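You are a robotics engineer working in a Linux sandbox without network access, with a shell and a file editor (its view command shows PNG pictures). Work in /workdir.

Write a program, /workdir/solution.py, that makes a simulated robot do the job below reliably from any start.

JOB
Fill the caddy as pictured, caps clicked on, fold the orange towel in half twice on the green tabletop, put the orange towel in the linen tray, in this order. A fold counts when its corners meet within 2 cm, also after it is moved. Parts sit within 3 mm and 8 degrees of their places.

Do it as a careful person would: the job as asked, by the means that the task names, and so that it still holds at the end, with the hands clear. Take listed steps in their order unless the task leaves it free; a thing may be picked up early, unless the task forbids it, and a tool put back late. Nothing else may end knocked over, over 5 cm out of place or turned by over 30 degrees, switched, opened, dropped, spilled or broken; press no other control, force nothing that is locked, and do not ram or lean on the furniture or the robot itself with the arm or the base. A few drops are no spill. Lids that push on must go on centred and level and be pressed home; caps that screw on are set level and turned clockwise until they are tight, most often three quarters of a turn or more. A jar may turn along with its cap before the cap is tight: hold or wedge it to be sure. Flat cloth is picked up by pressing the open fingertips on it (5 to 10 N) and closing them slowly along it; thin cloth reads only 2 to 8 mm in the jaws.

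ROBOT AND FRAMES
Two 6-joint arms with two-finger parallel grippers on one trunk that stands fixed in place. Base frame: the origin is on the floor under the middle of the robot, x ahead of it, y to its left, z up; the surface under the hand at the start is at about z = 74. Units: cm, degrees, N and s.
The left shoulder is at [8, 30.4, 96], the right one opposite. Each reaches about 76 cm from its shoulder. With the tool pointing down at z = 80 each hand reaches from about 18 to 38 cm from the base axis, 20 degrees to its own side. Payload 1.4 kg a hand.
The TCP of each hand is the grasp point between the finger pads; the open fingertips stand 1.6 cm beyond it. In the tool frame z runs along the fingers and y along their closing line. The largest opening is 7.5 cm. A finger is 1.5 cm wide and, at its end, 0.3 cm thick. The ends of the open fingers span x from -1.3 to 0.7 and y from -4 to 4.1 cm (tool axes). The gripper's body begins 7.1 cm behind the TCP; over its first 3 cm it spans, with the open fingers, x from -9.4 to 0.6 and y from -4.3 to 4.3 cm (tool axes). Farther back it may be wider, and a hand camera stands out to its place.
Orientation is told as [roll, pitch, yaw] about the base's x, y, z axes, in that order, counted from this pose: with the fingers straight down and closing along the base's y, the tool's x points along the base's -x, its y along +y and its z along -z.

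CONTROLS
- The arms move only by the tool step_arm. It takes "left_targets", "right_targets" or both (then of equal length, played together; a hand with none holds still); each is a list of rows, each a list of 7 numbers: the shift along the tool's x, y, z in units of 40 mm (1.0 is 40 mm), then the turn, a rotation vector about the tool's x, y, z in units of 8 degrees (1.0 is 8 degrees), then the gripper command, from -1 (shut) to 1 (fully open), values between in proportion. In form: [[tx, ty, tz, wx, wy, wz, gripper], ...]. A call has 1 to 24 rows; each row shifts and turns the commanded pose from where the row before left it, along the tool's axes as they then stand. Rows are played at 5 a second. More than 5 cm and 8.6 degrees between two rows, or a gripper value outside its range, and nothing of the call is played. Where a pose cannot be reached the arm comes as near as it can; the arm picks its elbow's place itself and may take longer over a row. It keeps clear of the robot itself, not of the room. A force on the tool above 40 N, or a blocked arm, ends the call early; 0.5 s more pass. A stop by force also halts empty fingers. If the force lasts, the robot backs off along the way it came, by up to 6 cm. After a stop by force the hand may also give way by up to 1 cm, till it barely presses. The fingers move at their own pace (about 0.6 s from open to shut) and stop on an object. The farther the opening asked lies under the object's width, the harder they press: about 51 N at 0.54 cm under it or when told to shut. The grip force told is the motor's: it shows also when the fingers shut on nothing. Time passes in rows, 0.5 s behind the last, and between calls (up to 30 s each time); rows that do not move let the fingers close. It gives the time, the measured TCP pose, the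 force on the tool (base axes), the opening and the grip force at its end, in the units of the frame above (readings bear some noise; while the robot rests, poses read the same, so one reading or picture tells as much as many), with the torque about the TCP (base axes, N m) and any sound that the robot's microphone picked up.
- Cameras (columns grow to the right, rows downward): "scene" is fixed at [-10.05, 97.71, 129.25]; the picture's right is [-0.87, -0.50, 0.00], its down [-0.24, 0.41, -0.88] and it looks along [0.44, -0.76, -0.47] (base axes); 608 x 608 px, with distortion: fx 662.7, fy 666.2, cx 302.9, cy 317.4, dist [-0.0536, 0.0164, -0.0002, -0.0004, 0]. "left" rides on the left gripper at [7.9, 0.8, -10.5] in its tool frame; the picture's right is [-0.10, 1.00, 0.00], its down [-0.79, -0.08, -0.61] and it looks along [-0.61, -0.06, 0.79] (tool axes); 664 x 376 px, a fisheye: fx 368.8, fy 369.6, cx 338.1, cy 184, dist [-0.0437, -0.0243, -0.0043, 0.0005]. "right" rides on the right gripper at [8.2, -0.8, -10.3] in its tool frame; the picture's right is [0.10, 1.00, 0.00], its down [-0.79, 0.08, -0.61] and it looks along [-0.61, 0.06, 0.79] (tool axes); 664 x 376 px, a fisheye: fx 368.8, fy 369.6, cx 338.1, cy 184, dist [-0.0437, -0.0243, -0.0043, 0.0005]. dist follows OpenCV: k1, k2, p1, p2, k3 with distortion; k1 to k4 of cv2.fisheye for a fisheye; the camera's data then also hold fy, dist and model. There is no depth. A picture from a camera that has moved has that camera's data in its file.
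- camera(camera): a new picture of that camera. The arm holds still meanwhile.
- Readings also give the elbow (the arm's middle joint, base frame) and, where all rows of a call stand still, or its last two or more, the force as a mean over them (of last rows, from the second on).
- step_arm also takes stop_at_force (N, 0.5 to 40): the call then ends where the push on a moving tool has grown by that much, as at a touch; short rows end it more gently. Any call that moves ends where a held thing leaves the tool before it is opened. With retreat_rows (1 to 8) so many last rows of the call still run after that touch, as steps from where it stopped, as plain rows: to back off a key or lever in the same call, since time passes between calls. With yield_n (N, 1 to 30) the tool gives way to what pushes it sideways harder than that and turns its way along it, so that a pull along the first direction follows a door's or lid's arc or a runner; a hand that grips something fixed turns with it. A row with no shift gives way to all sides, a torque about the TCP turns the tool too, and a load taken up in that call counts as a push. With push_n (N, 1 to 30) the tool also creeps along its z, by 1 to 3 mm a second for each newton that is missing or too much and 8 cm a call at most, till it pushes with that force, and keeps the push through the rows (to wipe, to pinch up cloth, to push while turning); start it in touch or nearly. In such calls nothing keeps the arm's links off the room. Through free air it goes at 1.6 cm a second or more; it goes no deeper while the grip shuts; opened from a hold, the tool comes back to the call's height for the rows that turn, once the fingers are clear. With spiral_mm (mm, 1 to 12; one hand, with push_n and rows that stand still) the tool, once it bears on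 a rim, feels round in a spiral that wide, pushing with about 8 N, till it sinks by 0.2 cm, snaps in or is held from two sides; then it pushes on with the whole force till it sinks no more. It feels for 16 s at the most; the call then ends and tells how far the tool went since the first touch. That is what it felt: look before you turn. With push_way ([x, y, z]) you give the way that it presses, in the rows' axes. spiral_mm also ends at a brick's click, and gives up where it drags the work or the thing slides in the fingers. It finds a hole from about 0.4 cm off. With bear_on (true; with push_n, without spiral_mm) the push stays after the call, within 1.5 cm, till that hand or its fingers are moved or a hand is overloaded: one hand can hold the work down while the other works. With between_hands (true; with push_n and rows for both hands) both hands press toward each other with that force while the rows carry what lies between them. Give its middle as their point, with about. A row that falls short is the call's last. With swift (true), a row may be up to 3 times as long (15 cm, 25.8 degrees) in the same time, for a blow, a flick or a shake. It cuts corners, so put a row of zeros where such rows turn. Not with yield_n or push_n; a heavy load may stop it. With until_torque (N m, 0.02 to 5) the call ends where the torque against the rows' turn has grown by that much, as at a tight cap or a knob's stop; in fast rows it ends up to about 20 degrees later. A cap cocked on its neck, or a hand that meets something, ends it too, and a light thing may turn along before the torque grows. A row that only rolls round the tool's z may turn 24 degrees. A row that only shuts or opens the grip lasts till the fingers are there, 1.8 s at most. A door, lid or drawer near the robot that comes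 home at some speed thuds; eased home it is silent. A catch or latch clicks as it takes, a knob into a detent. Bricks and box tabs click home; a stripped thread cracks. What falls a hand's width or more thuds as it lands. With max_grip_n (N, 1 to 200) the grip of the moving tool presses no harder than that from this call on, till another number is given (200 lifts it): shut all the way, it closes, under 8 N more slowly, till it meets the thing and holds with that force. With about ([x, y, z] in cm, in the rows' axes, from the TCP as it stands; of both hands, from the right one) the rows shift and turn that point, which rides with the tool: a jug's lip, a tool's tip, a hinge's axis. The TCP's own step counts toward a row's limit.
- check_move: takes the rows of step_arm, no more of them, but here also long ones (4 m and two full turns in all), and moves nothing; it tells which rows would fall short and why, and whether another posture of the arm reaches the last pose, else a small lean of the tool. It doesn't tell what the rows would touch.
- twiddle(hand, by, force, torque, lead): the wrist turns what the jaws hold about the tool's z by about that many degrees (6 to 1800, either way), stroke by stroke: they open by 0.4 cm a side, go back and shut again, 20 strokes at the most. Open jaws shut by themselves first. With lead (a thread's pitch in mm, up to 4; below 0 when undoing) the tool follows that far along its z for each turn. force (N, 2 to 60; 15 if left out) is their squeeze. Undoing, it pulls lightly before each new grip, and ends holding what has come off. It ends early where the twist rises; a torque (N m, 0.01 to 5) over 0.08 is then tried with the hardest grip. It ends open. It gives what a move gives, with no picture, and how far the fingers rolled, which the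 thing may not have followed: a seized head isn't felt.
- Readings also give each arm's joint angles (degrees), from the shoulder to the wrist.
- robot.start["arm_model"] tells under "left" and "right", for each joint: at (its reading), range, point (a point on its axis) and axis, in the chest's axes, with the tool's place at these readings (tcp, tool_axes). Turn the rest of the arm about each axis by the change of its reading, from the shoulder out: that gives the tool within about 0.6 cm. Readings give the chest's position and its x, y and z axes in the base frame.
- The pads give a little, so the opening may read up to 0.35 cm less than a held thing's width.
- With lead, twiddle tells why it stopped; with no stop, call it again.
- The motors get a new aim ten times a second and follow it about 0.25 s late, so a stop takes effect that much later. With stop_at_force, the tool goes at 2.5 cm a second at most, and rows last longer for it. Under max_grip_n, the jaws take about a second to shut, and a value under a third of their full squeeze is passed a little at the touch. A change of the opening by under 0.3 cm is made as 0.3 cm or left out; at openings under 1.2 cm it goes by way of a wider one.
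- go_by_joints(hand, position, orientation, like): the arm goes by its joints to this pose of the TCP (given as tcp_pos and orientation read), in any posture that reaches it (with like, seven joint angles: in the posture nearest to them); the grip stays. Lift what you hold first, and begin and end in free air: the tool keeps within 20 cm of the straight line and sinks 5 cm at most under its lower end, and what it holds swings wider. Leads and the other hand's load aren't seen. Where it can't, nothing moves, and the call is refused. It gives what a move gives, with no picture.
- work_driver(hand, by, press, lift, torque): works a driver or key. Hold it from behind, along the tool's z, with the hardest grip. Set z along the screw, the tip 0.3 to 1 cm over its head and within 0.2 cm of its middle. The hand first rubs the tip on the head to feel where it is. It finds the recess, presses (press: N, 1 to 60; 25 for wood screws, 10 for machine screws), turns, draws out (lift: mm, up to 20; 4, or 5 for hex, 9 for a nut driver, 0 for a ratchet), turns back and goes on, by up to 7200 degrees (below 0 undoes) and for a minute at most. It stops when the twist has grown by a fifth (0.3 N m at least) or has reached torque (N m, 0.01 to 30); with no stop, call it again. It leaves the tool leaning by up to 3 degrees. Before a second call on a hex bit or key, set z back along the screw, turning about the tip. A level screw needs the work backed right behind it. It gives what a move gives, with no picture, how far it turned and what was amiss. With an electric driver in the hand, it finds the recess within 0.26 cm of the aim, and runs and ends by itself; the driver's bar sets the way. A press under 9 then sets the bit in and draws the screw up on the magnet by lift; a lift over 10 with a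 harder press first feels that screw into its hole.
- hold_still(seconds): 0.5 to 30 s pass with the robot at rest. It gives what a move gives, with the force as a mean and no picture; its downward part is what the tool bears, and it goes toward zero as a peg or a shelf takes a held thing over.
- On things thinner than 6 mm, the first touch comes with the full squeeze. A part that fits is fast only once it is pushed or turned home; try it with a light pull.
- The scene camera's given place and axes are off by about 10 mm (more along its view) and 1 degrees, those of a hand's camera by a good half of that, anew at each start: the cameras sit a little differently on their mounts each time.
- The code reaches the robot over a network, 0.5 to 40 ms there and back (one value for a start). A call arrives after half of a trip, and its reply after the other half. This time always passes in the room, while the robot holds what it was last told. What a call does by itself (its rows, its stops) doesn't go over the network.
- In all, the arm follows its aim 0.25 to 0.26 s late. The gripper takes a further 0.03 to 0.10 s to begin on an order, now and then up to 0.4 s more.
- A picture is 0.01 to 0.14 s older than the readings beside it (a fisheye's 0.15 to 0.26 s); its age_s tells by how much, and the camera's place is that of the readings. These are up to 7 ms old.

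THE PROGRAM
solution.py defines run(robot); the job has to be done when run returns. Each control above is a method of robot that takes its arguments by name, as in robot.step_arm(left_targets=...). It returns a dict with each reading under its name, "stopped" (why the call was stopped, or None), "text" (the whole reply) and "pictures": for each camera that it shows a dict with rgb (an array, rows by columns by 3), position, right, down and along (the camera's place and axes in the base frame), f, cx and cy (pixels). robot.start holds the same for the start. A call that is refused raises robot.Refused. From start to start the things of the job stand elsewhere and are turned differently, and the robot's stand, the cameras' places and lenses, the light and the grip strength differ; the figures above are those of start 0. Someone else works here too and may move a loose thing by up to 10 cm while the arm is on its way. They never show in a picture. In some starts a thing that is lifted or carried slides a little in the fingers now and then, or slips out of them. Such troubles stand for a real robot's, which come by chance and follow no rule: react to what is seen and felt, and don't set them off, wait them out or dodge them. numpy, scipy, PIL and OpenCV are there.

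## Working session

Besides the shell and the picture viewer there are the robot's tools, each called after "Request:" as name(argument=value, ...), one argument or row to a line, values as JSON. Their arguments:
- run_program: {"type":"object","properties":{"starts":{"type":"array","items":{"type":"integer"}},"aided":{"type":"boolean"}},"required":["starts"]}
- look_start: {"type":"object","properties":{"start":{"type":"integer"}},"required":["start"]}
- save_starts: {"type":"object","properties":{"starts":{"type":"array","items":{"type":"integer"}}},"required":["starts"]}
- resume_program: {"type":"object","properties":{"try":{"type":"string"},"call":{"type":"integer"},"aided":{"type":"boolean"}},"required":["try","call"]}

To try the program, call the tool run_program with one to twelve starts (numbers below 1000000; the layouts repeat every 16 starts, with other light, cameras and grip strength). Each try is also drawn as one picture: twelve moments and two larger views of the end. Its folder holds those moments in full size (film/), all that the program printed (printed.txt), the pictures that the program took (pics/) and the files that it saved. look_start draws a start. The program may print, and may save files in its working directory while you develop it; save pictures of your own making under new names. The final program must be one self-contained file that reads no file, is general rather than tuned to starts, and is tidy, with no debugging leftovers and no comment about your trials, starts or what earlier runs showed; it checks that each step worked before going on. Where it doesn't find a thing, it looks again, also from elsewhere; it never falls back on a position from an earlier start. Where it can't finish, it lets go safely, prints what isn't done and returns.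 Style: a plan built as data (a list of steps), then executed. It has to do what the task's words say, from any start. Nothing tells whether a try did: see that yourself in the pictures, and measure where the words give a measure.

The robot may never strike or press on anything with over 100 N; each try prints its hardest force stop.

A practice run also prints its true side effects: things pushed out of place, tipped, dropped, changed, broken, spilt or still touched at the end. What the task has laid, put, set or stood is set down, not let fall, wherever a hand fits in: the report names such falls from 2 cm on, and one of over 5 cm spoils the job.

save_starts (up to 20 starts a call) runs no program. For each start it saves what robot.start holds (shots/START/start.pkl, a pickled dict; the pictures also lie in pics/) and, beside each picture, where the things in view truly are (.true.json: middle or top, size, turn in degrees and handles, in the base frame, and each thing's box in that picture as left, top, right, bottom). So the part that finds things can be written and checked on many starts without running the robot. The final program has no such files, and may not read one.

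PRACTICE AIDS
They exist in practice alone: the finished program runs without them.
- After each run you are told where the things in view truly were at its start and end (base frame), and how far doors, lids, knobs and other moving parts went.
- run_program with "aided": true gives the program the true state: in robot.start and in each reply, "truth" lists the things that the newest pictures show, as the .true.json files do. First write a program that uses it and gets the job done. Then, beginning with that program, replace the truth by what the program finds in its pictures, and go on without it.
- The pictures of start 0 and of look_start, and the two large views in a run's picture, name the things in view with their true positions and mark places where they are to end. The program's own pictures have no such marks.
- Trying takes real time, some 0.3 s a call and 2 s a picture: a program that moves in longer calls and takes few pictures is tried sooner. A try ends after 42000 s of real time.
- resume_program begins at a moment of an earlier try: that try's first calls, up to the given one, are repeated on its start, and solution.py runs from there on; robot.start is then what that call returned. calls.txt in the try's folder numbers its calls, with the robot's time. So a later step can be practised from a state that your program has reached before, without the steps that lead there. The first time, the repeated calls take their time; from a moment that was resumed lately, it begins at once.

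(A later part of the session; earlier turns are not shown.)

```bash
cd /workdir && cat src/60_parts.py
```

```text
# ---------------------------------------------------------------- filling the caddy

SURVEY = [(36, 28, 96, 0, 0), (22, 46, 98, 0, 0), (23, 14, 98, 0, 0), (30, 40, 98, 0, 80), (30, 22, 98, 0, -70),
          (40, 50, 96, -10, 0), (42, 8, 96, -10, 0), (28, 22, 98, 0, 95), (24, 54, 98, 5, 35), (26, 4, 96, 0, -30)]
PARK = {"left": (30, 44, 99, -10, 0), "right": (28, -42, 99, -10, 0)}
LIFT, LOW_LIFT = 3.0, 1.2
PECKS = [0, -0.1, 0.1, 0, -0.22, 0.22, 0]

# The toe's way in: how far it is drawn past its place, how far it dips under the rim, and the share of the lean.
TOE_FIRST = [(-0.38, 0.1, 1), (-0.33, 0.4, 1), (-0.1, 0.45, 1), (0.13, 0.48, 1), (0.33, 0.5, 1),
             (0.33, 0.55, 0.75), (0.28, 0.62, 0.5), (0.22, 0.7, 0.25), (0.15, 0.82, 0)]

# A seat: what goes in, onto what and where, how it is taken, how far below the rim it ends, the point of its
# bottom that goes in first, the lean (degrees about x and y) that makes that point the lowest, the way it is
# then drawn against the wall, and whether it clicks.
Seat = namedtuple("Seat", "thing base at grip depth toe lean draw clicks", defaults=((0, 0, 0),) * 3 + (False,))


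def station(x, y, z, pitch, yaw):
    return pose((x, y, z), tool_axes(0, pitch, yaw))


def park(rig, arm):
    """Take a hand out of the way, and aim it afresh, since its aim drifts over many rows."""
    place = station(*PARK[arm.name])
    if arm.adrift or arm.opening < WIDEST or norm(difference(arm.pose(), place)[:3]) > 2:
        rig.travel(arm, place, 93.0, WIDEST)
        arm.adrift = True
        rig.settle(arm)


def clicked(sounds):
    return "snap" in sounds or "click" in sounds


class Filler:
    """Takes the loose parts with the left hand and seats them."""

    def __init__(self, rig, scene):
        self.rig, self.scene, self.arm = rig, scene, rig.left
        self.seat = self.thing = self.base = self.hold = self.home = self.holder_was = None

    @property
    def grip(self):
        grip = self.seat.grip
        if self.thing.tipped:
            return grip._replace(height=self.thing.height / 2, widths=dict.fromkeys((0, 180), grip.widths[None]))
        return grip

    def begin(self):
        park(self.rig, self.rig.right)
        self.survey()

    def finish(self):
        for arm in self.rig.arms:
            park(self.rig, arm)

    def look(self, wanted=None):
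        view = self.scene.look(self.arm)
        for thing in self.scene.held_by(self.arm):
            if not self.is_holding():
                raise Trouble(f"the {thing.name} has left the fingers")
            self.scene.measure_held(view, thing)
        return self.scene.update(view, wanted)

    def is_holding(self):
        return max(0.07, self.hold.width - 0.6) < self.arm.width < self.hold.width + 0.14

    def survey(self, wanted=None, least=3):
        """Look over the table from one place after another, and closely at each hint, until the things are found."""
        scene, arm = self.scene, self.arm
        places = [station(*place) for place in SURVEY if arm.reaches(station(*place))]
        for count in range(24):
            missing = [thing for thing in wanted or scene.things.values() if not thing.found and thing is not scene.tray]
            if count >= least and not missing:
                return
            if count == max(least, 1):
                scene.glance()
            hinted = [thing.holder or thing for thing in missing if (thing.holder or thing).hints]
            if count >= least and hinted and count % 3 < 2:
                spot = hinted[0].hints.pop(0)
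                hinted[0].hints = [other for other in hinted[0].hints if norm((other - spot)[:2]) > 3]
                try:
                    place = vantage(scene, arm, vec(*spot[:2], TABLE_Z + hinted[0].height / 2), CRUISE + 2, -15)
                except Trouble:
                    continue
            elif places:
                place = places.pop(0)
            else:
                continue
            self.rig.travel(arm, place, 93.0, WIDEST)
            self.look()

    def fill(self, seat):
        """Seat a part, starting over when it was moved, has slipped or does not go in."""
        self.seat, self.thing, self.base = seat, self.scene.things[seat.thing], self.scene.things[seat.base]
        if self.base is not self.scene.caddy and not self.base.seated:
            raise Trouble(f"the {self.base.name} is not in its place")
        tried, staged = [], False
        for _ in range(12):
            self.survey([self.thing, self.base], 0)
            if not (self.thing.found and self.base.found):
                raise Trouble(f"the {self.thing.name} is not to be found")
            try:
                if self.thing.tipped:
                    self.stand_up(tried)
                    continue
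                rim = seat.depth * UP
                ways_in = [pose(rim + 3 * UP), self.leant(rim + UP, 1), self.leant(rim - 0.5 * UP, 1)]
                holds = Holds(self.scene, self.arm, self.thing, seat.grip, tried, self.base, ways_in)
                hold = holds.level(self.base.pose() @ pose(seat.at))
                if hold is None or (hold.cost > 3.0 and not staged):
                    staged = True
                    self.stage(tried)
                    continue
                self.take(hold, tried)
                self.bring()
                self.insert()
                fast = seat.clicks and self.press()
                self.release(self.base, pose(seat.at))
                self.check(fast)
                return
            except Trouble as trouble:
                print(f"{self.thing.name}: {trouble}")
                self.recover()
        raise Trouble(f"the {self.thing.name} would not go into its place")

    def stage(self, tried):
        """Move a thing that no one grip can take to its seat to where it is easier to get at."""
        spots = free_spots(self.scene, self.thing)[::3]
        self.carry([on_table(*spot[:2], yaw) for spot, yaw in zip(spots, (0, 30, -30, 60, -60, 0))], tried)

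    def stand_up(self, tried):
        """Stand a thing that has fallen over on a free spot. Where it lies awkwardly, lay it at a better place first."""
        scene, thing = self.scene, self.thing
        holds, spots = Holds(scene, self.arm, thing, self.grip, tried), free_spots(scene, thing)
        seats = [pose(spot + (WAIST - self.grip.height) * UP) for spot in spots[:40:5]]
        cost, way = cheapest((hold.cost, (hold, seat)) for seat, hold in zip(seats, map(holds.righting, seats)) if hold)
        if cost > 2.0:
            awkwardness = Holds(scene, self.arm, thing, self.grip, [], ways_in=[pose(7 * UP)]).awkwardness
            beds = sorted((on_table(*spot[:2], yaw) for spot in spots[::4] for yaw in range(0, 360, 20)), key=awkwardness)
            if cost >= 2.0 + awkwardness(beds[0]):
                self.carry(beds[:150], tried)
                return
        hold, seat = way
        self.take(hold, tried)
        self.rig.travel(self.arm, shifted(seat @ hold.place, 4 * UP), CRUISE + 4)
        thing.offset = thing.offset @ thing.tipping
        thing.tip(False)
        self.home = None, None, on_table(*seat[:2, 3], bearing(thing.pose()[:3, 0]))
        self.set_down()
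        tried.clear()

    def carry(self, places, tried, lift=LIFT):
        """Set the thing down at one of some places, if possible one with a clear way to it, and return that place."""
        holds = map(Holds(self.scene, self.arm, self.thing, self.grip, tried).level, places)
        ways = list(itertools.islice(((hold, place) for hold, place in zip(holds, places) if hold), 12))
        if not ways:
            raise Trouble("the hand has no room to take it")
        clear = ((hold, place) for hold, place in ways if self.low_way(self.thing.pose() @ hold.pick, place @ hold.place))
        hold, place = next(clear, ways[0])
        self.take(hold, tried, lift)
        self.home = None, None, place @ pose(R=self.upright())
        self.set_down()
        tried.clear()
        return place

    def low_way(self, start, end):
        """A clear way for the hand and the thing, low over the table: straight, or round the caddy's front. Or None."""
        room, height = self.scene.room(self.thing), end[2, 3] + LOW_LIFT
        start, end = (shifted(T, max(0.0, height - T[2, 3]) * UP) for T in (start, end))
        for ahead in range(52, 26, -3):
            bends = [start, *(shifted(T, (min(0.0, ahead - T[0, 3]), 0, 0)) for T in (start, end)), end]
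            way = [blend(a, b, share) for a, b in zip(bends, bends[1:]) for share in np.linspace(0, 1, 1 + steps_between(a, b, 1.5))]
            gaps = room(np.array(way)[:, :3, 3])
            if (gaps.min() > np.clip(min(gaps[0], gaps[-1]) - 0.3, 2.7, 3.8) and self.arm.reaches(*way, margin=1.0)
                    and all(clearance(self.scene, T, 4.0, (self.thing,)) > 1.0 for T in way)):
                return way
        return None

    def shift_holder(self, places):
        """Stand the coin's holder at one of some places, and see that it is there."""
        self.seat, self.thing, self.base = ASIDE, self.scene.things[ASIDE.thing], self.scene.caddy
        tried = []
        for _ in range(6):
            self.survey([self.thing], 0)
            if not self.thing.found:
                break
            try:
                goal = self.carry(places, tried, LOW_LIFT)[:3, 3]
                self.rig.travel(self.arm, vantage(self.scene, self.arm, goal, CRUISE - 2), CRUISE - 2, WIDEST)
                if self.spots(self.thing) and norm(self.thing.pose()[:3, 3] - goal) < 2:
                    return
            except Trouble as trouble:
                print(f"{self.thing.name}: {trouble}")
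                self.recover()
        raise Trouble(f"the {self.thing.name} could not be moved")

    def make_room(self, needed):
        """Stand the coin's holder aside if it is near some points of the table."""
        holder = self.scene.things[ASIDE.thing]
        if self.scene.things["coin"].holder is not holder:
            holder.shape = holder.rough = EMPTY_HOLDER
        self.survey([holder], 0)
        if holder.found and np.linalg.norm(needed - holder.pose()[:3, 3], axis=1).min() < 7:
            self.holder_was = holder.pose() if self.holder_was is None else self.holder_was
            self.shift_holder(out_of_the_way(self.scene, holder, needed))

    def put_back(self):
        if self.holder_was is not None:
            park(self.rig, self.rig.right)
            self.shift_holder([self.holder_was])

    def take(self, hold, tried, lift=LIFT):
        """Close in on the thing, looking at each stage, grip it and lift it."""
        rig, scene, arm, thing, grip = self.rig, self.scene, self.arm, self.thing, self.grip
        self.hold = hold
        planned = thing.pose()
        tried.append((planned @ hold.pick)[:3, :3])
        _, pitch, yaw = tool_angles(tried[-1])
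        rig.travel(arm, vantage(scene, arm, apply(planned, (0, 0, thing.height / 2)), CRUISE, pitch, yaw), CRUISE, WIDEST)
        for stage, rise in enumerate((thing.height - grip.height + 2.2, 0.0, 0.0)):
            if not self.spots(thing) and (not thing.found or (stage == 0 and len(tried) < 3)):
                raise Trouble("it does not show where it was")
            drift = difference(thing.pose(), planned)
            if norm(drift[:3]) > 1.2 or norm(drift[3:]) > 0.2:
                tried.clear()
                raise Trouble("it has been moved")
            target = shifted(thing.pose() @ hold.pick, rise * UP)
            if stage == 0:
                rig.travel(arm, target, CRUISE, hold.opening)
            elif stage == 1:
                rig.move(arm, target, 1.0, rest=2)
            else:
                rig.trim(arm, target, within=0.12)
                rig.trim(arm, target, within=0.3)
        rig.set_jaws([arm], 0.0, rest=5, max_grip_n=grip.force)
        note("took", arm.width, round(hold.cost, 2), tool_angles(arm.pose()[:3, :3]), tool_angles((self.base.pose() @ hold.place)[:3, :3]), apply(inverse(arm.pose()), thing.pose()[:3, 3]) - inverse(hold.pick)[:3, 3])
        if not self.is_holding():
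            if thing.holder is None:
                scene.forget(thing, thing.spot.copy(), 0.4, 4.0)
            raise Trouble("the fingers missed it")
        self.home = thing.holder, thing.offset, thing.pose()
        offset = inverse(arm.pose()) @ thing.pose()
        if thing.period:
            across = max((sign * axis for axis in offset[:3, :2].T for sign in (1, -1)), key=lambda axis: axis[1])
            offset = nudged(offset, np.r_[0, 0, 0, cross(across, vec(0, 1, 0))])
        offset[1, 3] -= apply(offset, (0, 0, grip.height))[1]
        thing.put_on(arm, offset)
        rig.move(arm, shifted(arm.pose(), lift * UP), 1.0, rest=2)
        self.look()

    def spots(self, thing):
        """Look, and tell whether the thing showed."""
        if thing.holder is None or thing.holder.name == "coin holder":
            return (thing.holder or thing) in self.look(thing.holder or thing)
        view = self.scene.look(self.arm)
        unmasked = view.copy()
        self.scene.update(view)
        unmasked.pose = view.pose
        return self.scene.measure_seated(unmasked, thing)

    def carrying_level(self):
        return max(CRUISE, CRUISE - 2.5 + self.arm.pose()[2, 3] - self.thing.pose()[2, 3])

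    def leant(self, shift, leaning):
        """The thing's pose in its seat's frame, for a shift of its toe and a share of its lean."""
        return pose(vec(*self.seat.toe) + shift, rot(np.radians(self.seat.lean) * leaning)) @ pose(-vec(*self.seat.toe))

    def upright(self):
        """How the thing will be turned in its seat."""
        R = (self.hold.place @ inverse(self.hold.pick))[:3, :3]
        return R if self.thing.name == "coin" else turn_z(bearing(R[:, 0]))

    def hand_for(self, shift, leaning=0.0):
        seated = self.base.pose() @ pose(self.seat.at) @ self.leant(shift, leaning) @ pose(R=self.upright())
        return seated @ inverse(self.thing.offset)

    def foot(self):
        """Where the thing is, from its seat."""
        return apply(inverse(self.base.pose()), self.thing.pose()[:3, 3]) - self.seat.at

    def lower(self, shift, leaning=0.0, step=0.4, rest=0):
        self.rig.creep(self.arm, self.hand_for(shift, leaning), self.thing.offset[:3, 3], step, rest=rest)

    def bring(self):
        over = self.rig.raised(self.arm, self.hand_for((0, 0, self.seat.depth + 3.0)), TABLE_Z)
        self.rig.travel(self.arm, over, self.carrying_level())
        self.look(self.scene.caddy)

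    def insert(self):
        """Lower the thing into its seat. It goes in toe first, is drawn against the wall and stood up.

        Where it meets the rim, lift it, look again and try a little aside. A touch from below turns the wrist
        forward, so what is not drawn in is offered a little short.
        """
        arm, rim, way = self.arm, self.seat.depth * UP, vec(*self.seat.draw)
        probe, short = max(-0.1, self.seat.depth - 1.5) * UP, 0.0 if way.any() else -0.2
        for peck in PECKS:
            aside = vec(short, peck, 0)
            start = aside - 0.38 * way + rim
            self.lower(start + UP, 1, 0.7, rest=2)
            self.look()
            self.lower(start + 0.35 * UP, 1)
            if way.any():
                poses = [self.hand_for(aside + slide * way + rim - dip * UP, lean) for slide, dip, lean in TOE_FIRST]
                self.rig.play({arm: arm.along(poses + [self.hand_for(aside + 0.08 * way + probe)])}, rest=2)
            else:
                self.rig.trim(arm, self.hand_for(start + 0.15 * UP), self.thing.offset[:3, 3], 0.16)
                self.lower(aside + probe, step=0.3, rest=2)
            self.look()
            x, y, z = self.foot()
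            note("peck", aside, "seen", self.foot(), round(tilt_of(self.thing.pose()), 1), arm.force)
            sunk, tilt = self.seat.depth - z, tilt_of(self.thing.pose() @ pose(R=self.upright().T))
            if abs(y) < 0.4 and (sunk > 0.9 or (sunk > 0.42 and abs(x) < 0.48 and tilt < 4)):
                if probe[2] > 0:
                    self.lower(vec(x, y, -0.1))
                return
            short = float(np.clip(short - 0.15 * np.sign(x) * (abs(x) > 0.45), -0.5, 0.2))
            self.lower(aside + rim + 1.8 * UP, step=0.8)
        raise Trouble("it does not go in")

    def press(self):
        """Press straight down, harder and harder. Returns whether it clicked."""
        rig, arm = self.rig, self.arm
        rig.heard, rest = "", arm.here
        rig.set_jaws([arm], 0.0, max_grip_n=45)
        try:
            for push in (8, 14, 20, 25, 30, 34):
                rig.play({arm: [rest] * 2}, push=-push * UP, rest=2)
                note("press", push, self.foot(), arm.force, rig.heard)
                if clicked(rig.heard):
                    break
            rig.play({arm: [rest] * 3})
        except Stopped as stop:
            print(f"{self.thing.name}: {stop}")
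        return clicked(rig.heard)

    def release(self, holder, offset):
        self.thing.put_on(holder, offset)
        self.rig.set_jaws([self.arm], min(WIDEST, self.arm.width + 0.7), rest=3)
        self.rig.rise(self.arm, max(CRUISE, self.arm.pose()[2, 3] + 5))

    def check(self, fast):
        """See that the thing sits in its place. One that lies on the rim stays known as it lies there."""
        thing = self.thing
        middle = apply(thing.pose(), (0, 0, thing.height / 2))
        for pitch, yaw in ((-15, 0), (-10, -45), (-10, 45)):
            self.rig.travel(self.arm, vantage(self.scene, self.arm, middle, CRUISE, pitch, yaw), CRUISE, WIDEST)
            if self.spots(thing):
                x, y, z = self.foot()
                note("check", self.foot(), round(tilt_of(thing.pose()), 1), thing.offset[:3, 0], fast)
                astray = math.hypot(x, y) > 0.35 + 0.3 * self.seat.depth or z > 0.2 + 0.23 * self.seat.depth
                if not fast and (astray or tilt_of(thing.pose()) > 6):
                    raise Trouble("it sits askew")
                break
        else:
            if not fast:
                raise Trouble("it does not show in its place")
        if self.seat.clicks and not fast:
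            raise Trouble("it has not clicked")
        thing.put_on(self.base, pose(self.seat.at), seated=True)

    def set_down(self):
        """Put what the hand holds where it is at home."""
        rig, arm, thing = self.rig, self.arm, self.thing
        holder, offset, place = self.home
        try:
            goal = place @ inverse(thing.offset)
            way = self.low_way(arm.pose(), goal)
            if way and not arm.adrift:
                rig.play({arm: arm.along(way)}, rest=2)
            else:
                rig.travel(arm, shifted(goal, 4 * UP), self.carrying_level())
            self.scene.measure_held(self.scene.look(arm), thing)
            rig.move(arm, shifted(place @ inverse(thing.offset), -0.15 * UP), 0.5, rest=1)
        except Trouble as trouble:
            print(f"{thing.name}: {trouble}")
        if holder is None:
            self.scene.forget(thing, (*thing.pose()[:2, 3], bearing(thing.pose()[:3, 0])), 0.4, 4.0)
        self.release(holder, offset)

    def recover(self):
        """Leave the hand empty and high. What it still holds is set down where it came from."""
        rig, arm, thing = self.rig, self.arm, self.thing
        if self.scene.held_by(arm) and self.is_holding():
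            self.set_down()
            return
        if self.scene.held_by(arm):
            thing.lose()
        rig.set_jaws([arm], max(arm.width, self.hold.opening) if self.hold else WIDEST)
        rig.rise(arm, CRUISE)


BOTTLE_GRIP = Grip(6.6, PAD, {None: 3.8}, 20, 1.2, -10)
CAP_GRIP = Grip(1.3, PAD, {None: 2.7}, 25, 1.0, -10)
ASIDE = Seat("coin holder", None, None, Grip(0.85, PAD, {0: HOLDER_FOOT}, 20, 2.0, -5), 0.0)
SEATS = [*(Seat(f"{name} bottle", "caddy", (*at, FLOOR), BOTTLE_GRIP, 2.57, (-1.89, 0, 0), (0, -9, 0), (-1, 0, 0))
           for name, at in RINGS.items()),
         *(Seat(f"{name} cap", f"{name} bottle", (0, 0, COLLAR), CAP_GRIP, 1.16, (-0.95, 0, 0), (0, -9, 0), (1, 0, 0), True)
           for name in RINGS),
         Seat("soap", "caddy", (*SOAP_DISH, FLOOR), Grip(2.3, PAD, {0: 5.0, 90: 3.5}, 15, 1.0, -28, -25), 0.87,
              (-1.7, 2.5, 0), (-8, -12.5, 0), (-1, 0.7, 0)),
         Seat("brush", "caddy", (*BRUSH_DISH, FLOOR), Grip(2.3, PAD, {0: 6.4, 90: 2.4}, 15, 1.0, -28, -25), 0.87,
              (-1.2, 3.2, 0), (-6.3, -17, 0), (-1, 0.7, 0)),
         Seat("mug", "caddy", (*MUG_RING, FLOOR), Grip(5.6, PAD, {None: 4.85}, 12, 1.2, -20), 1.57,
              (-2.15, 0, 0), (0, -7, 0), (-1, 0, 0)),
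         Seat("coin", "caddy", (*SLOT, FLOOR + 1.3), Grip(0.0, PAD + (0.4, 0, 1.05), {0: 0.2}, 15, 1.0, -15), 1.22)]
```

```bash
cd /workdir && cat src/80_towel.py
```

```text
# ---------------------------------------------------------------- folding the towel

LENGTH, BREADTH, MEETING = 49.5, 30.0, 1.8
TRAY_WALL = 10.35

# How far inside the edge a corner and a folded end are pinched, and how far they reach beyond the fingers when let go.
CORNER_DEPTH, CORNER_INSET, CORNER_FLAP = 3.8, 1.5, 3.8
END_DEPTH, END_FLAP = 5.5, 5.35
TIP_DEPTHS, SPINE_DEPTHS = (3.6, 4.5, 6.0), (4.8, 4.2, 5.5)

# The widths between which the jaws hold a whole loop of one layer, and the flap of one that has slipped or is held back.
FULL_LOOP, SHORT_FLAP = (0.35, 0.58), 2.7

# Jaws that stand wider than this on the folded towel hold a pleat, which would pull out and shift the layers.
FOUR_LAYERS = 1.08

# The second fold pushes the inner layer out at the end that is moved. The first fold lays it back by about half of that,
# and a little askew, since the cloth then springs round.
ALLOWANCE, SKEW = 1.9, 0.3

# The hands' ways, as distances and heights: along a lane, over the folding bench, and from the tray's middle.
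TRAILING = [(0.3, 38), (0, 59), (0, 54), (0.35, 45), (0.65, 31), (1, 9)]
DOWN_AND_BACK = [(17, 26.8), (7, 22.8), (-1, 16.5), (-3, 12.5), (1, 10), (6, 7)]
INTO_TRAY = [(-16.5, 7.5), (-8.5, 9), (-1.5, 11), (3.5, 12), (7.5, 9), (10.5, 6), (13.2, 3)]
OUT_OF_TRAY = [(4, -10, 48), (2, 18, 42), (5, 16, 24), (8, 10, 4)]

OVERVIEW = {"left": [(30, 22, 98, 0, -70), (42, 8, 96, -10, 0), (25, 2, 96, 0, -20), (22, 24, 98, 5, 0)],
            "right": [(32, -8, 96, -5, 50), (38, -2, 93, -12, 30), (28, -30, 100, 5, -20), (32, -45, 95, 10, 0),
                      (24, -18, 98, 5, 20), (44, -24, 97, -15, 0), (30, -50, 100, 0, -35), (27, -42, 100, 8, 0)]}

# An end of the folded towel: its frame (a quarter of the towel's breadth from the crease, with x pointing out of the cloth),
# its breadth, and how far inside its corner the edge of an upper layer lies.
End = namedtuple("End", "frame breadth step")

# The long edge of the lower half: its corner on each hand's side, and how far the cloth there bulges over the middle line.
Edge = namedtuple("Edge", "corners bulges")


class Folder:
    """Spreads the towel with both hands, folds it twice and lays it in the tray."""

    def __init__(self, rig, scene):
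        self.rig, self.scene, self.hands = rig, scene, Hands(rig, scene)
        self.arms = self.left, self.right = rig.arms
        self.spreading = self.folding = self.lanes = self.middle = self.tray_was = None
        self.span, self.taken = 0.0, {arm: None for arm in self.arms}
        self.fresh_starts = self.poor_folds = 0

    # ---- looking

    def survey(self):
        """Find the tray, the towel and the room to work in."""
        scene, seen = self.scene, []
        for arm in self.arms:
            for count, place in enumerate(OVERVIEW[arm.name]):
                if (count < 6 or not scene.tray.found) and arm.reaches(station(*place)):
                    self.rig.travel(arm, station(*place), 93.0, WIDEST)
                    view = scene.look(arm)
                    seen.append(Silhouette(view))
                    scene.update(view.copy())
            self.hands.stand_by(arm)
        self.middle = Footprint(seen).middle
        self.find_benches()

    def find_benches(self):
        scene, room = self.scene, self.scene.room(self.scene.things["coin holder"])
        self.spreading, self.folding = (find_bench(self.rig, room, patch) for patch in (SPREADING, FOLDING))
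        self.lanes = {arm.name: find_lane(arm, room) for arm in self.arms}
        note("benches", [(T[:2, 3], round(bearing(T[:3, 0])), round(room(apply(T, covered(p))).min(), 1)) for T, p in ((self.spreading, SPREADING), (self.folding, FOLDING))], self.middle, scene.tray.spot)

    def needed(self):
        """Points of the table that the towel will pass over."""
        heap = self.middle + 9 * np.array([heading(way) for way in range(0, 360, 30)])
        lanes = [np.linspace(*lane, 15) for lane in self.lanes.values()]
        return np.vstack([heap, *lanes, apply(self.spreading, covered(SPREADING)), apply(self.folding, covered(FOLDING))])

    def look(self, arm):
        return Silhouette(self.scene.look(arm))

    def view(self, arm, point, yaw, height=CRUISE):
        self.rig.travel(arm, vantage(self.scene, arm, level(point), height, 0, yaw), min(height, CRUISE), WIDEST)
        return self.look(arm)

    def footprint(self):
        """Look at the towel from several sides."""
        seen = []
        for arm, yaws in ((self.right, (10, 75)), (self.left, (-65,))):
            self.hands.stand_by(self.hands.other(arm))
            for yaw in yaws:
                seen.append(self.view(arm, self.middle, yaw, 94.0))
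                self.middle = Footprint(seen).middle
        return Footprint(seen)

    def find_folded(self, length):
        """The frame of the folded towel, with x towards its open side. It has to be a rectangle of some length."""
        self.hands.stand_by(self.left)
        seen = []
        for yaw in (0, 35, -25):
            seen.append(self.view(self.right, self.middle - 3 * heading(yaw), yaw, 89 + length / 5))
            middle, along, size, filled = Footprint(seen).rectangle()
            note("rectangle", middle, along, size, filled)
            self.middle = middle
            if abs(size[0] - length - 0.5) < 3.5 and abs(size[1] - BREADTH / 2 - 1.5) < 3.5 and filled > 0.8:
                return on_table(*middle[:2], wrap(bearing(along) + 90, 180))
        raise Undone("the towel does not lie folded")

    # ---- holding

    def corner_pinch(self, arm, corner, edge):
        """The pinch that takes a corner over its first or second edge."""
        along = corner.edges[edge]
        into = (1 - 2 * edge) * cross(UP, along)
        point = corner.point + CORNER_DEPTH * into + CORNER_INSET * along
        return self.hands.plan(arm, point, -into, CORNER_DEPTH + 1.2, [bearing(along)] if edge == (arm is self.right) else None, 0)

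    def take_corner(self, arm, corner):
        """Pinch up a corner after a close look, if possible over the edge that runs towards the other hand."""
        best = int(arm is self.right)
        for edge in (best, 1 - best):
            pinch = self.corner_pinch(arm, corner, edge)
            if pinch is not None:
                self.hands.hover(arm, pinch, 2.5)
                corner = self.look(arm).corner_near(corner.point, 2.0, 0.9) or corner
                self.taken[arm] = corner if edge == best else None
                if self.hands.pinch(arm, self.corner_pinch(arm, corner, edge) or pinch):
                    return True
        return False

    def take_tip(self, arm, tip, out):
        """Pinch up as little as will hold of a part of the towel that sticks out some way. Returns whether the hand has it."""
        self.taken[arm] = None
        for depth in TIP_DEPTHS:
            pinch = self.hands.plan(arm, tip - depth * out, out, depth + 1.2, pitch=-5)
            if pinch is None:
                break
            self.hands.hover(arm, pinch, 4.0)
            border = self.look(arm).border()
            border = border[np.linalg.norm(border - tip, axis=1) < 5]
            if len(border) == 0:
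                raise Trouble("the towel has been moved")
            tip = border[border @ out > (border @ out).max() - 0.3].mean(axis=0)
            if self.hands.pinch(arm, self.hands.plan(arm, tip - depth * out, out, depth + 1.2, pitch=-5) or pinch):
                return True
        return False

    def take_end(self, arm, footprint, way):
        """Pinch the towel up where it reaches farthest some way."""
        room = self.scene.room()
        ends = [end for end in footprint.ends_towards(way) if room(end[None])[0] > 1.5]
        if not any(self.take_tip(arm, end, unit(footprint.outward(end) + way)) for end in ends[:8]):
            raise Trouble(f"the {arm.name} hand gets no hold of the towel")

    def held(self, bench, ahead, height, slack=0.0):
        """Both hands' poses with the towel between them, over a bench. They lean back from what stands beyond it."""
        poses = {}
        for arm in self.arms:
            tip = apply(bench, (ahead, arm.side * (self.span - slack) / 2, height))
            yaw = bearing(bench[:3, 0]) - (90 * arm.side if self.taken[arm] else 0)
            upright = hand_at(tip, within_twist(arm, tip, yaw))
            leaning = (leant(upright, -bench[:3, 1], lean) for lean in range(0, 40, 5))
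            poses[arm] = next((T for T in leaning if clearance(self.scene, T, 5.0) > 0.5), upright)
        return poses

    def carry(self, stages, step=2.5, **options):
        self.hands.steer({arm: [stage[arm] for stage in stages] for arm in stages[0]}, step, **options)
        if not all(map(self.hands.holds, stages[0])):
            raise Trouble("the towel has left the fingers")

    def between_hands(self):
        return norm(tip_of(self.left) - tip_of(self.right))

    def stretch(self):
        """Lift the towel and draw the hands apart until it holds them back."""
        self.span = max(self.between_hands(), 24.0)
        self.carry([{arm: shifted(arm.pose(), 10 * UP) for arm in self.arms}, self.held(self.spreading, 2, 34)])
        while self.span - self.between_hands() < 1.2 and self.span < 60:
            self.span += 2.5
            self.carry([self.held(self.spreading, 2, 34)], rest=1)
        note("span", self.span, self.between_hands())
        self.span = self.between_hands() + 0.5

    def recover(self):
        """Leave the hands empty and high. What they hold is lowered onto the table first."""
        for arm in self.arms:
            if arm.adrift:
                self.rig.rise(arm, arm.pose()[2, 3] + 3)
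        holding = [arm for arm in self.arms if self.hands.holds(arm)]
        try:
            if len(holding) == 1:
                self.hands.stand_by(self.hands.other(holding[0]))
            if any(tip_of(arm)[2] > TABLE_Z + 5 for arm in holding):
                self.span, height = min(self.between_hands(), 30.0), tip_of(holding[0])[2] - TABLE_Z
                stages = self.held(self.spreading, -2, max(height, 15)), self.held(self.spreading, 12, 4)
                self.hands.steer({arm: [stage[arm] for stage in stages] for arm in holding})
        finally:
            self.rig.set_jaws(self.arms, 5.0, rest=3)
            for arm in self.arms:
                self.rig.rise(arm, CRUISE)

    # ---- spreading

    def trail(self, arm):
        """Let the towel hang from one hand, so that it untwists, and draw it out on the table, lowest corner first."""
        (start, end), stages = self.lanes[arm.name], []
        self.hands.stand_by(self.hands.other(arm))
        for share, height in TRAILING:
            tip = start + share * (end - start) + height * UP
            stages.append({arm: hand_at(tip, within_twist(arm, tip, -45 * arm.side))})
        lifted = {arm: shifted(arm.pose(), 14 * UP + 0.4 * (self.middle - level(tip_of(arm))))}
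        self.carry([lifted, *stages[:2]], 3.0, rest=12)
        shot("one hand")
        self.carry(stages[2:], 2.0, rest=1)
        self.middle = (start + end) / 2
        tell("trailed")

    def lay_out(self, hang):
        """Draw the hanging towel down onto the table, so that its free corners trail and lie flat."""
        bench, narrower = self.spreading, max(1.5, self.span - 40)
        self.carry([self.held(bench, -12, hang + 4, 1.5)], rest=6)
        shot("hang")
        self.carry([self.held(bench, -12, hang + 2, 1.5), self.held(bench, 6, hang - 4, 1.5),
                    self.held(bench, 15, hang - 12, 1 + narrower / 3), self.held(bench, 15, 4, narrower)], 2.0, rest=1)
        shot("laid")

    def release(self, arm):
        self.rig.set_jaws([arm], 5.0, rest=3)
        self.hands.steer({arm: [shifted(arm.pose(), 11 * UP)]}, opening=WIDEST)

    def trailing_corner(self, arm):
        """A plain corner that points back on a hand's side of the bench, or None."""
        bench = self.spreading
        for ahead, aside in ((-5, 20), (5, 15)):
            expected = apply(bench, (ahead, arm.side * aside, 0))
            self.rig.travel(arm, vantage(self.scene, arm, expected, CRUISE, 0, -30 * arm.side), 88.0, WIDEST)
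            corner = self.look(arm).corner_near(expected, 13.0, 1.1, lambda c: inward(c) @ bench[:3, 0] > -0.1)
            if corner:
                return corner
        return None

    def take_tail(self, arm, start, end):
        """Take the tail of the towel, which lies drawn out from one point towards another."""
        seen = [self.view(arm, start + share * (end - start), -yaw * arm.side) for share, yaw in ((0.35, 50), (0.2, 20))]
        self.take_end(arm, Footprint(seen), unit(start - end))

    def change_over(self, arm, clear=9.0, beyond=0.0):
        """Let go, and take the corner that trails on the hand's side, if it lies clear and far enough from the other hand."""
        self.release(arm)
        corner = self.trailing_corner(arm)
        if corner is None or corner.clear < clear or norm(corner.point - tip_of(self.hands.other(arm))) < beyond:
            return False
        return self.take_corner(arm, corner)

    def has_long_edge(self):
        """Whether the hands hold one layer each, taken at the two ends of a long edge that lay flat."""
        left, right = self.taken[self.left], self.taken[self.right]
        if left is None or right is None or max(arm.width for arm in self.arms) > FULL_LOOP[1]:
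            return False
        edge = right.point - left.point
        plain = max(left.flaw, right.flaw) < 0.62 and min(left.clear, right.clear) > 8
        straight = min(left.edges[0] @ unit(edge), -right.edges[1] @ unit(edge)) > 0.9
        return plain and straight and abs(norm(edge) - LENGTH) < 2.5 and abs(self.span + 1.7 - LENGTH) < 2.5

    def take_first(self):
        """Take the lying towel by its left end. If that has to be done again and again, take it at other places too."""
        footprint, turn = self.footprint(), (0, 0, -70, 0, 60)[self.fresh_starts % 5]
        left_end, right_end = sorted(footprint.ends(), key=lambda end: -end[1])
        self.fresh_starts += 1
        self.hands.stand_by(self.right)
        self.rig.travel(self.left, vantage(self.scene, self.left, left_end, 86.0, 0, -50), 88.0, WIDEST)
        corner = self.look(self.left).corner_near(left_end, 5.0, 1.2)
        if turn or corner is None or not self.take_corner(self.left, corner):
            self.take_end(self.left, footprint, turn_z(turn) @ unit(unit(left_end - right_end) + vec(0, 0.3, 0)))

    def spread(self):
        """Get the two corners of a long edge into the hands.

        The lowest point of a hanging towel is a corner, so taking it in turns leads to a diagonal. When that is
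        laid out, the other corners trail on two flaps, and changing over to the upper one gives a long edge.
        From then on both hands change over, which turns the towel over each time, until they have a good hold
        of an edge that lay flat.
        """
        older, poor_holds = self.right, itertools.count(1)
< truncated lines 283-312 >
...m.width > FULL_LOOP[0] and edge.bulges[arm] < 0.3) else SHORT_FLAP
            aside = (self.span - slack) / 2 * along + SKEW * out
            point = middle - (flap + short) * out + ALLOWANCE * along + arm.side * aside + height * UP
            pinches[arm] = Pinch(point, out, 6.0, within_twist(arm, point, bearing(-arm.side * along)), 0, 0)
        return pinches

    def carry_to(self, pinches, step):
        self.carry([{arm: Hands.pinching(pinch, 0.0) for arm, pinch in pinches.items()}], step, rest=2)

    def overhangs(self, arm, shown, corners):
        """How far the cloth on a hand's side reaches beyond the lower half: over the middle line, and over the edge."""
        along = unit(corners[self.hands.other(arm)] - corners[arm])
        inside, out = np.array([along, arm.side * cross(UP, along)]) @ (shown.border() - corners[arm]).T
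        sides = -out[(np.abs(inside - 4.8) < 1.2) & (out < -8)] - BREADTH / 2, out[(np.abs(inside - 3) < 1.2) & (out > -5)]
        note("overhangs", arm.name, [(len(side), round(float(np.median(side)), 2)) for side in sides if len(side)])
        return [np.median(side) if len(side) else 0.0 for side in sides]

    def find_edge(self, expected, within):
        """The long edge that lies on the table with its corners near two points, or None."""
        seen = {arm: self.look(arm) for arm in self.arms}
        corners = {arm: seen[arm].corner_near(expected[arm], within, 0.95) for arm in self.arms}
        if None in corners.values() or abs(norm(corners[self.left].point - corners[self.right].point) - LENGTH) > 2.5:
            return None
        corners = {arm: corner.point for arm, corner in corners.items()}
        return Edge(corners, {arm: self.overhangs(arm, seen[arm], corners)[0] for arm in self.arms})

    def lay_lower_half(self):
        """Lay the lower half of the hanging towel on the table, towards the robot. Returns its long edge."""
        bench = self.folding
        self.middle = apply(bench, (BREADTH / 4, 0, 0))
        for sink in (0.0, 0.8, -0.8):
            self.carry([self.held(bench, 17, BREADTH)], hinged=True, rest=6)
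            shot("hang")
            self.carry([self.held(bench, ahead, height - sink) for ahead, height in DOWN_AND_BACK], 1.5, hinged=True, rest=2)
            shot("back")
            edge = self.find_edge({arm: apply(bench, (BREADTH / 2, arm.side * LENGTH / 2, 0)) for arm in self.arms}, 6.0)
            if edge:
                return edge
            self.carry([self.held(bench, 6, 20)], hinged=True)
        raise Undone("the towel's corners do not lie flat")

    def judge(self, *excesses):
        """Reject a fold that exceeds one of its limits. After a few poor folds the limits slowly widen."""
        if max(excesses) > 0.1 * max(0, self.poor_folds - 3):
            self.poor_folds += 1
            raise Undone("the towel's edges do not meet")

    def fold_lengthwise(self):
        """Bring the held edge onto the other long edge."""
        if not all(map(self.hands.holds, self.arms)):
            raise Undone("the towel is not in the hands")
        edge = self.lay_lower_half()
        self.carry_to(self.over(edge, 2.0, 3.5), 1.0)
        edge = self.find_edge(edge.corners, 2.0) or edge
        pinches = self.over(edge, 0.0, 1.9, 0.8 * (self.span - self.between_hands()))
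        self.carry_to(pinches, 0.7)
        tell("there")
        self.hands.let_go(pinches)
        shot("folded")
        self.hands.steer({arm: [shifted(arm.pose(), 3 * UP + 3 * pinch.out)] for arm, pinch in pinches.items()}, rest=2)
        sides = [self.overhangs(arm, self.look(arm), edge.corners) for arm in self.arms]
        self.judge(*(max(bulge - 1.6, beyond - 1.6) for bulge, beyond in sides))

    # ---- the second fold

    def yaw_at(self, end):
        """The way to the open side of the folded towel, from the frame of an end."""
        return bearing(end[:3, 1] * (end[:3, 1] @ self.folding[:3, 0]))

    def astride(self, end, out, height, yaw=None):
        """The hand over the middle line of the folded towel, closing along it."""
        return hand_at(apply(end, (out, 0, height)), self.yaw_at(end) if yaw is None else yaw)

    def find_end(self, guess, within, layers=2, breadth=None):
        """An end of the folded towel near a guess at its frame, or None. With the breadth given, the crease need not show."""
        shown, side = Silhouette(self.scene.look(self.right), layers * CLOTH), np.sign(guess[:3, 1] @ self.folding[:3, 0])
        (x, y, _), (seam_x, seam_y, _) = ((apply(inverse(guess), points) * (1, side, 1) + (0, BREADTH / 4, 0)).T
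                                          for points in (shown.border(), shown.seams()))
        across, near = x[(np.abs(x) < within) & (np.abs(y - 9) < 4.5)], np.abs(x + 4) < 2.5
        open_side = y[near & (np.abs(y - BREADTH / 2 - 0.5) < within + 1)]
        crease = y[near & (np.abs(y) < within)] if breadth is None else open_side - breadth
        note("end", guess[:2, 3], [(len(v), np.percentile(v, (10, 50, 90))) for v in (across, open_side, crease) if len(v)])
        if min(len(across), len(open_side), len(crease)) < 8:
            return None
        across, open_side, crease = map(np.median, (across, open_side, crease))
        depths = np.minimum(across - seam_x, open_side - seam_y)[(seam_y > open_side - 3.3) & (seam_x > -15)]
        note("breadth", round(open_side - crease, 2), "step", round(depths.max(initial=0), 1))
        return End(guess @ pose((across, side * crease, 0)), open_side - crease, depths.max(initial=0))

    def inspect_end(self, guess, layers):
        """Find an end of the folded towel, and see that its edges meet."""
        for back in (6.5, 10):
            above = shifted(self.astride(guess, -2.5, 9), -back * heading(self.yaw_at(guess)))
            self.rig.travel(self.right, leant_out(self.right, above, hinged=True), 86.0, WIDEST)
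            end = self.find_end(guess, 3.5, layers)
            if end:
                self.judge(abs(end.breadth - BREADTH / 2 - 0.2) - 0.9 - layers / 4, end.step - 2.5)
                return end
        raise Trouble("the towel has been moved")

    def take_middle_of(self, guess, layers, depth):
        """Look at an end of the folded towel and pinch it up. Returns where it was."""
        arm, end = self.right, self.inspect_end(guess, layers).frame
        pinches = (self.hands.plan(arm, apply(end, (-depth, 0, 0)), end[:3, 0], opening, [self.yaw_at(end)], 0, layers)
                   for opening in (WIDEST, 7.0, 6.5, 6.1))
        pinch = next(filter(None, pinches), None)
        if pinch is None:
            raise Undone("the hand has no room beside the towel")
        self.hands.steer({arm: [shifted(Hands.pinching(pinch, pinch.opening), 3.5 * UP)]}, opening=pinch.opening, rest=1)
        if not self.hands.pinch(arm, pinch):
            raise Trouble("the fingers missed the towel")
        return end

    def fold_across(self):
        """Lay the right end of the strip on its left end, crease on crease."""
        arm, strip = self.right, self.find_folded(LENGTH)
        goal, breadth, _ = self.inspect_end(strip @ pose((0, LENGTH / 2, 0), turn_z(90)), 2)
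        end = self.take_middle_of(strip @ pose((0, -LENGTH / 2, 0), turn_z(-90)), 2, END_DEPTH)
        self.carry([{arm: self.astride(end, *stage)} for stage in ((-10, 9), (-20, 16), (-31, 16.5))], 1.2, rest=2)
        for within, stages in ((4.0, [(-11, 12)]), (1.5, [(-7, 7), (-END_FLAP, 3.2)])):
            moved = self.find_end(goal, within, 2, breadth)
            goal = moved.frame @ pose((0, -0.2, 0)) if moved else goal
            self.carry([{arm: self.astride(goal, *stage)} for stage in stages], 1.1, rest=2)
            tell("on the way")
        self.hands.let_go({arm: Pinch(apply(goal, (-END_FLAP, 0, 3.0)), goal[:3, 0], 6.5, self.yaw_at(goal), 0, 0)})
        self.middle = apply(goal, (-LENGTH / 4, 0, 0))
        tell("across")
        pats = [self.astride(goal @ pose((0, aside, 0)), -2.2, height) for aside in (0, -5.5) for height in (6, 0.8, 0.8, 6)]
        self.rig.set_jaws([arm], 0.0, rest=2)
        self.hands.steer({arm: pats}, 1.0)
        shot("patted")

    def inspect_corners(self, arm, corner, yaw):
        """Look at the four corners from straight above, and see that they meet. The yaw is the way to the open side."""
        guess, gaps = pose(corner, turn_z(yaw)), []
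        turns = [tool_axes(0, 21 - 2.5 * back, way) for back in (0, 4) for way in (-90, -120, -60, 90, -105, 60, -75, 120)]
        ray = vec(-math.sin(math.radians(21)), 0, math.cos(math.radians(21)))
        places = (pose(apply(guess, (-0.5, -0.5, 0)) - R @ (21.5 * ray + arm.mount[:3, 3]), R) for R in turns)
        self.hands.stand_by(self.hands.other(arm))
        for place in itertools.islice((T for T in places if arm.reaches(T) and clearance(self.scene, T, WIDEST) > 1.5), 2):
            self.rig.travel(arm, place, 88.0, WIDEST)
            gaps.append(Stack(self.scene.look(arm), guess).gap())
            note("stack", arm.name, 0, guess[:2, 3], round(yaw, 1), tool_angles(place[:3, :3]), gaps)
        if not gaps:
            raise Trouble("the hand finds no place to look at the corners from")
        self.judge(min(gaps) - MEETING)

    def check_on_table(self):
        stack = self.find_folded(LENGTH / 2)
        end = self.inspect_end(stack @ pose((0, LENGTH / 4, 0), turn_z(90)), 3.4)
        self.inspect_corners(self.left, apply(end.frame, (0, BREADTH / 4 - end.breadth, 1.6)), self.yaw_at(end.frame))

    # ---- into the tray

    def find_tray(self):
        arm, tray = self.right, self.scene.tray
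        for turn in (0, 40, -40):
            middle = tray.pose()[:3, 3] if tray.found else vec(46, -45, TABLE_Z)
            self.rig.travel(arm, vantage(self.scene, arm, middle, 94.0, -10, facing(arm, middle) + turn), 93.0, WIDEST)
            if self.scene.find(self.scene.look(arm), tray, 14.0):
                return on_table(*tray.spot[:2], wrap(tray.spot[2] + 45, 180) - 45)
        raise Trouble("the tray is not to be found")

    def wall_grips(self, places):
        """The hand's poses on a long wall of the tray, for as many of the tray's places in a row as one grip will reach."""
        ways = ((hand_at(apply(T, (0, side * TRAY_WALL, 2.0)), bearing(T[:3, 0]), 0, pitch) for T in places)
                for side in (1, -1) for pitch in range(0, -41, -5))
        return max((list(itertools.takewhile(lambda T: self.right.reaches(T, shifted(T, 4 * UP)), way)) for way in ways), key=len)

    def slide_tray(self, goal):
        """Take the tray by a long wall and slide it to a place. Returns where it then is."""
        arm = self.right
        for _ in range(5):
            tray = self.find_tray()
            note("tray", tray[:2, 3], bearing(tray[:3, 0]), goal[:2, 3], bearing(goal[:3, 0]), TRUTH.get("linen tray", {}).get("centre"))
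            gap = difference(goal, tray)
            if norm(gap[:3]) < 1.5 and abs(gap[5]) < 0.07:
                return tray
            places = [blend(tray, goal, share) for share in np.linspace(0, 1, 1 + steps_between(tray, goal, 1.2))]
            way = self.wall_grips(places)
            if len(way) < 2:
                break
            self.rig.travel(arm, way[0], 86.0, 3.5)
            self.rig.set_jaws([arm], 0.0, rest=4, max_grip_n=20)
            note("tray wall", arm.width, len(way), len(places))
            self.rig.play({arm: arm.along([shifted(T, 0.2 * UP) for T in way])}, rest=2)
            reached = places[len(way) - 1]
            self.scene.forget(self.scene.tray, (*reached[:2, 3], bearing(reached[:3, 0])), 0.5, 3.0)
            self.rig.set_jaws([arm], 2.0, rest=3)
            self.rig.rise(arm, 86.0)
        raise Trouble("the tray does not move")

    def make_room(self):
        """Slide the tray away to the right if it is near the towel's way."""
        tray = self.find_tray()
        self.tray_was = tray if self.tray_was is None else self.tray_was
        if TRAY[0].gap(apply(inverse(tray), self.needed())).min() < 5:
            room, wall = self.scene.room(self.scene.tray), apply(self.tray_was, lattice((-12, 12), (-TRAY_WALL,) * 2, (0, 0), 3))
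            shift = next((far for far in (9, 7, 5) if np.median(room(wall - (0, far, 0))) > 0), 3)
            self.slide_tray(shifted(self.tray_was, (0, -shift, 0)))
            self.view(self.right, apply(self.tray_was, (0, TRAY_WALL, 0)), 0, 96.0)
            self.find_benches()

    def put_back(self):
        if self.tray_was is not None:
            self.slide_tray(self.tray_was)

    def put_in_tray(self):
        """Turn the tray's end to the towel and draw the towel in over the rim, so that it never hangs and its layers stay put."""
        arm = self.right
        spine = self.find_folded(LENGTH / 2) @ pose((0, -LENGTH / 4, 0), turn_z(-90))
        tray = self.slide_tray(spine @ pose((22, 0, 0)))
        for depth in SPINE_DEPTHS:
            if self.hands.holds(arm):
                self.hands.let_go({arm: Pinch(tip_of(arm), spine[:3, 0], 6.0, self.yaw_at(spine), 0, 2)})
                tell("regrip")
            spine = self.take_middle_of(spine, 3.4, depth)
            if arm.width < FOUR_LAYERS:
                break
        tell("spine")
        self.carry([{arm: self.astride(tray, out - depth, height)} for out, height in INTO_TRAY], 1.0, rest=1)
        self.hands.let_go({arm: Pinch(apply(tray, (INTO_TRAY[-1][0] - depth, 0, 2.4)), tray[:3, 0], 5.5, self.yaw_at(tray), 0, 2)})
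        shot("in tray")
        self.middle = tray[:3, 3]
        self.scene.tray.colours |= 1 << ORANGE

    def take_out(self, tray):
        """Lift the towel out of the tray by its top layer, and put it back on the table."""
        arm = self.right
        pinch = Pinch(apply(tray, (-8, 0, 2.6)), tray[:3, 0], WIDEST, self.yaw_at(tray), 0, 0)
        self.rig.travel(arm, shifted(Hands.pinching(pinch, WIDEST), 3 * UP), 86.0, WIDEST)
        if not self.hands.pinch(arm, pinch):
            raise Trouble("the fingers missed the towel")
        tips = [apply(tray, (-8, 0, 30)), *apply(self.folding, OUT_OF_TRAY)]
        self.middle = level(tips[-2])
        self.hands.steer({arm: [hand_at(tip, facing(arm, tip)) for tip in tips]}, 2.0, rest=2)
        self.release(arm)
        shot("taken out")

    def check_in_tray(self):
        """See that the towel lies inside the tray and is still folded. If not, take it out to fold it anew."""
        tray = self.find_tray()
        lying = apply(inverse(tray), Footprint([self.view(self.right, tray[:3, 3], 0, 96.0)]).points)
        note("lying", lying.min(axis=0), lying.max(axis=0))
        try:
            if (np.abs(lying[:, :2]) < (17.5, 12.5)).all(axis=1).mean() < 0.95:
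                raise Undone("the towel hangs over the tray's rim")
            self.inspect_corners(self.right, apply(tray, (-13, 6.9, 2)), self.yaw_at(tray))
        except Undone:
            self.take_out(tray)
            raise
```

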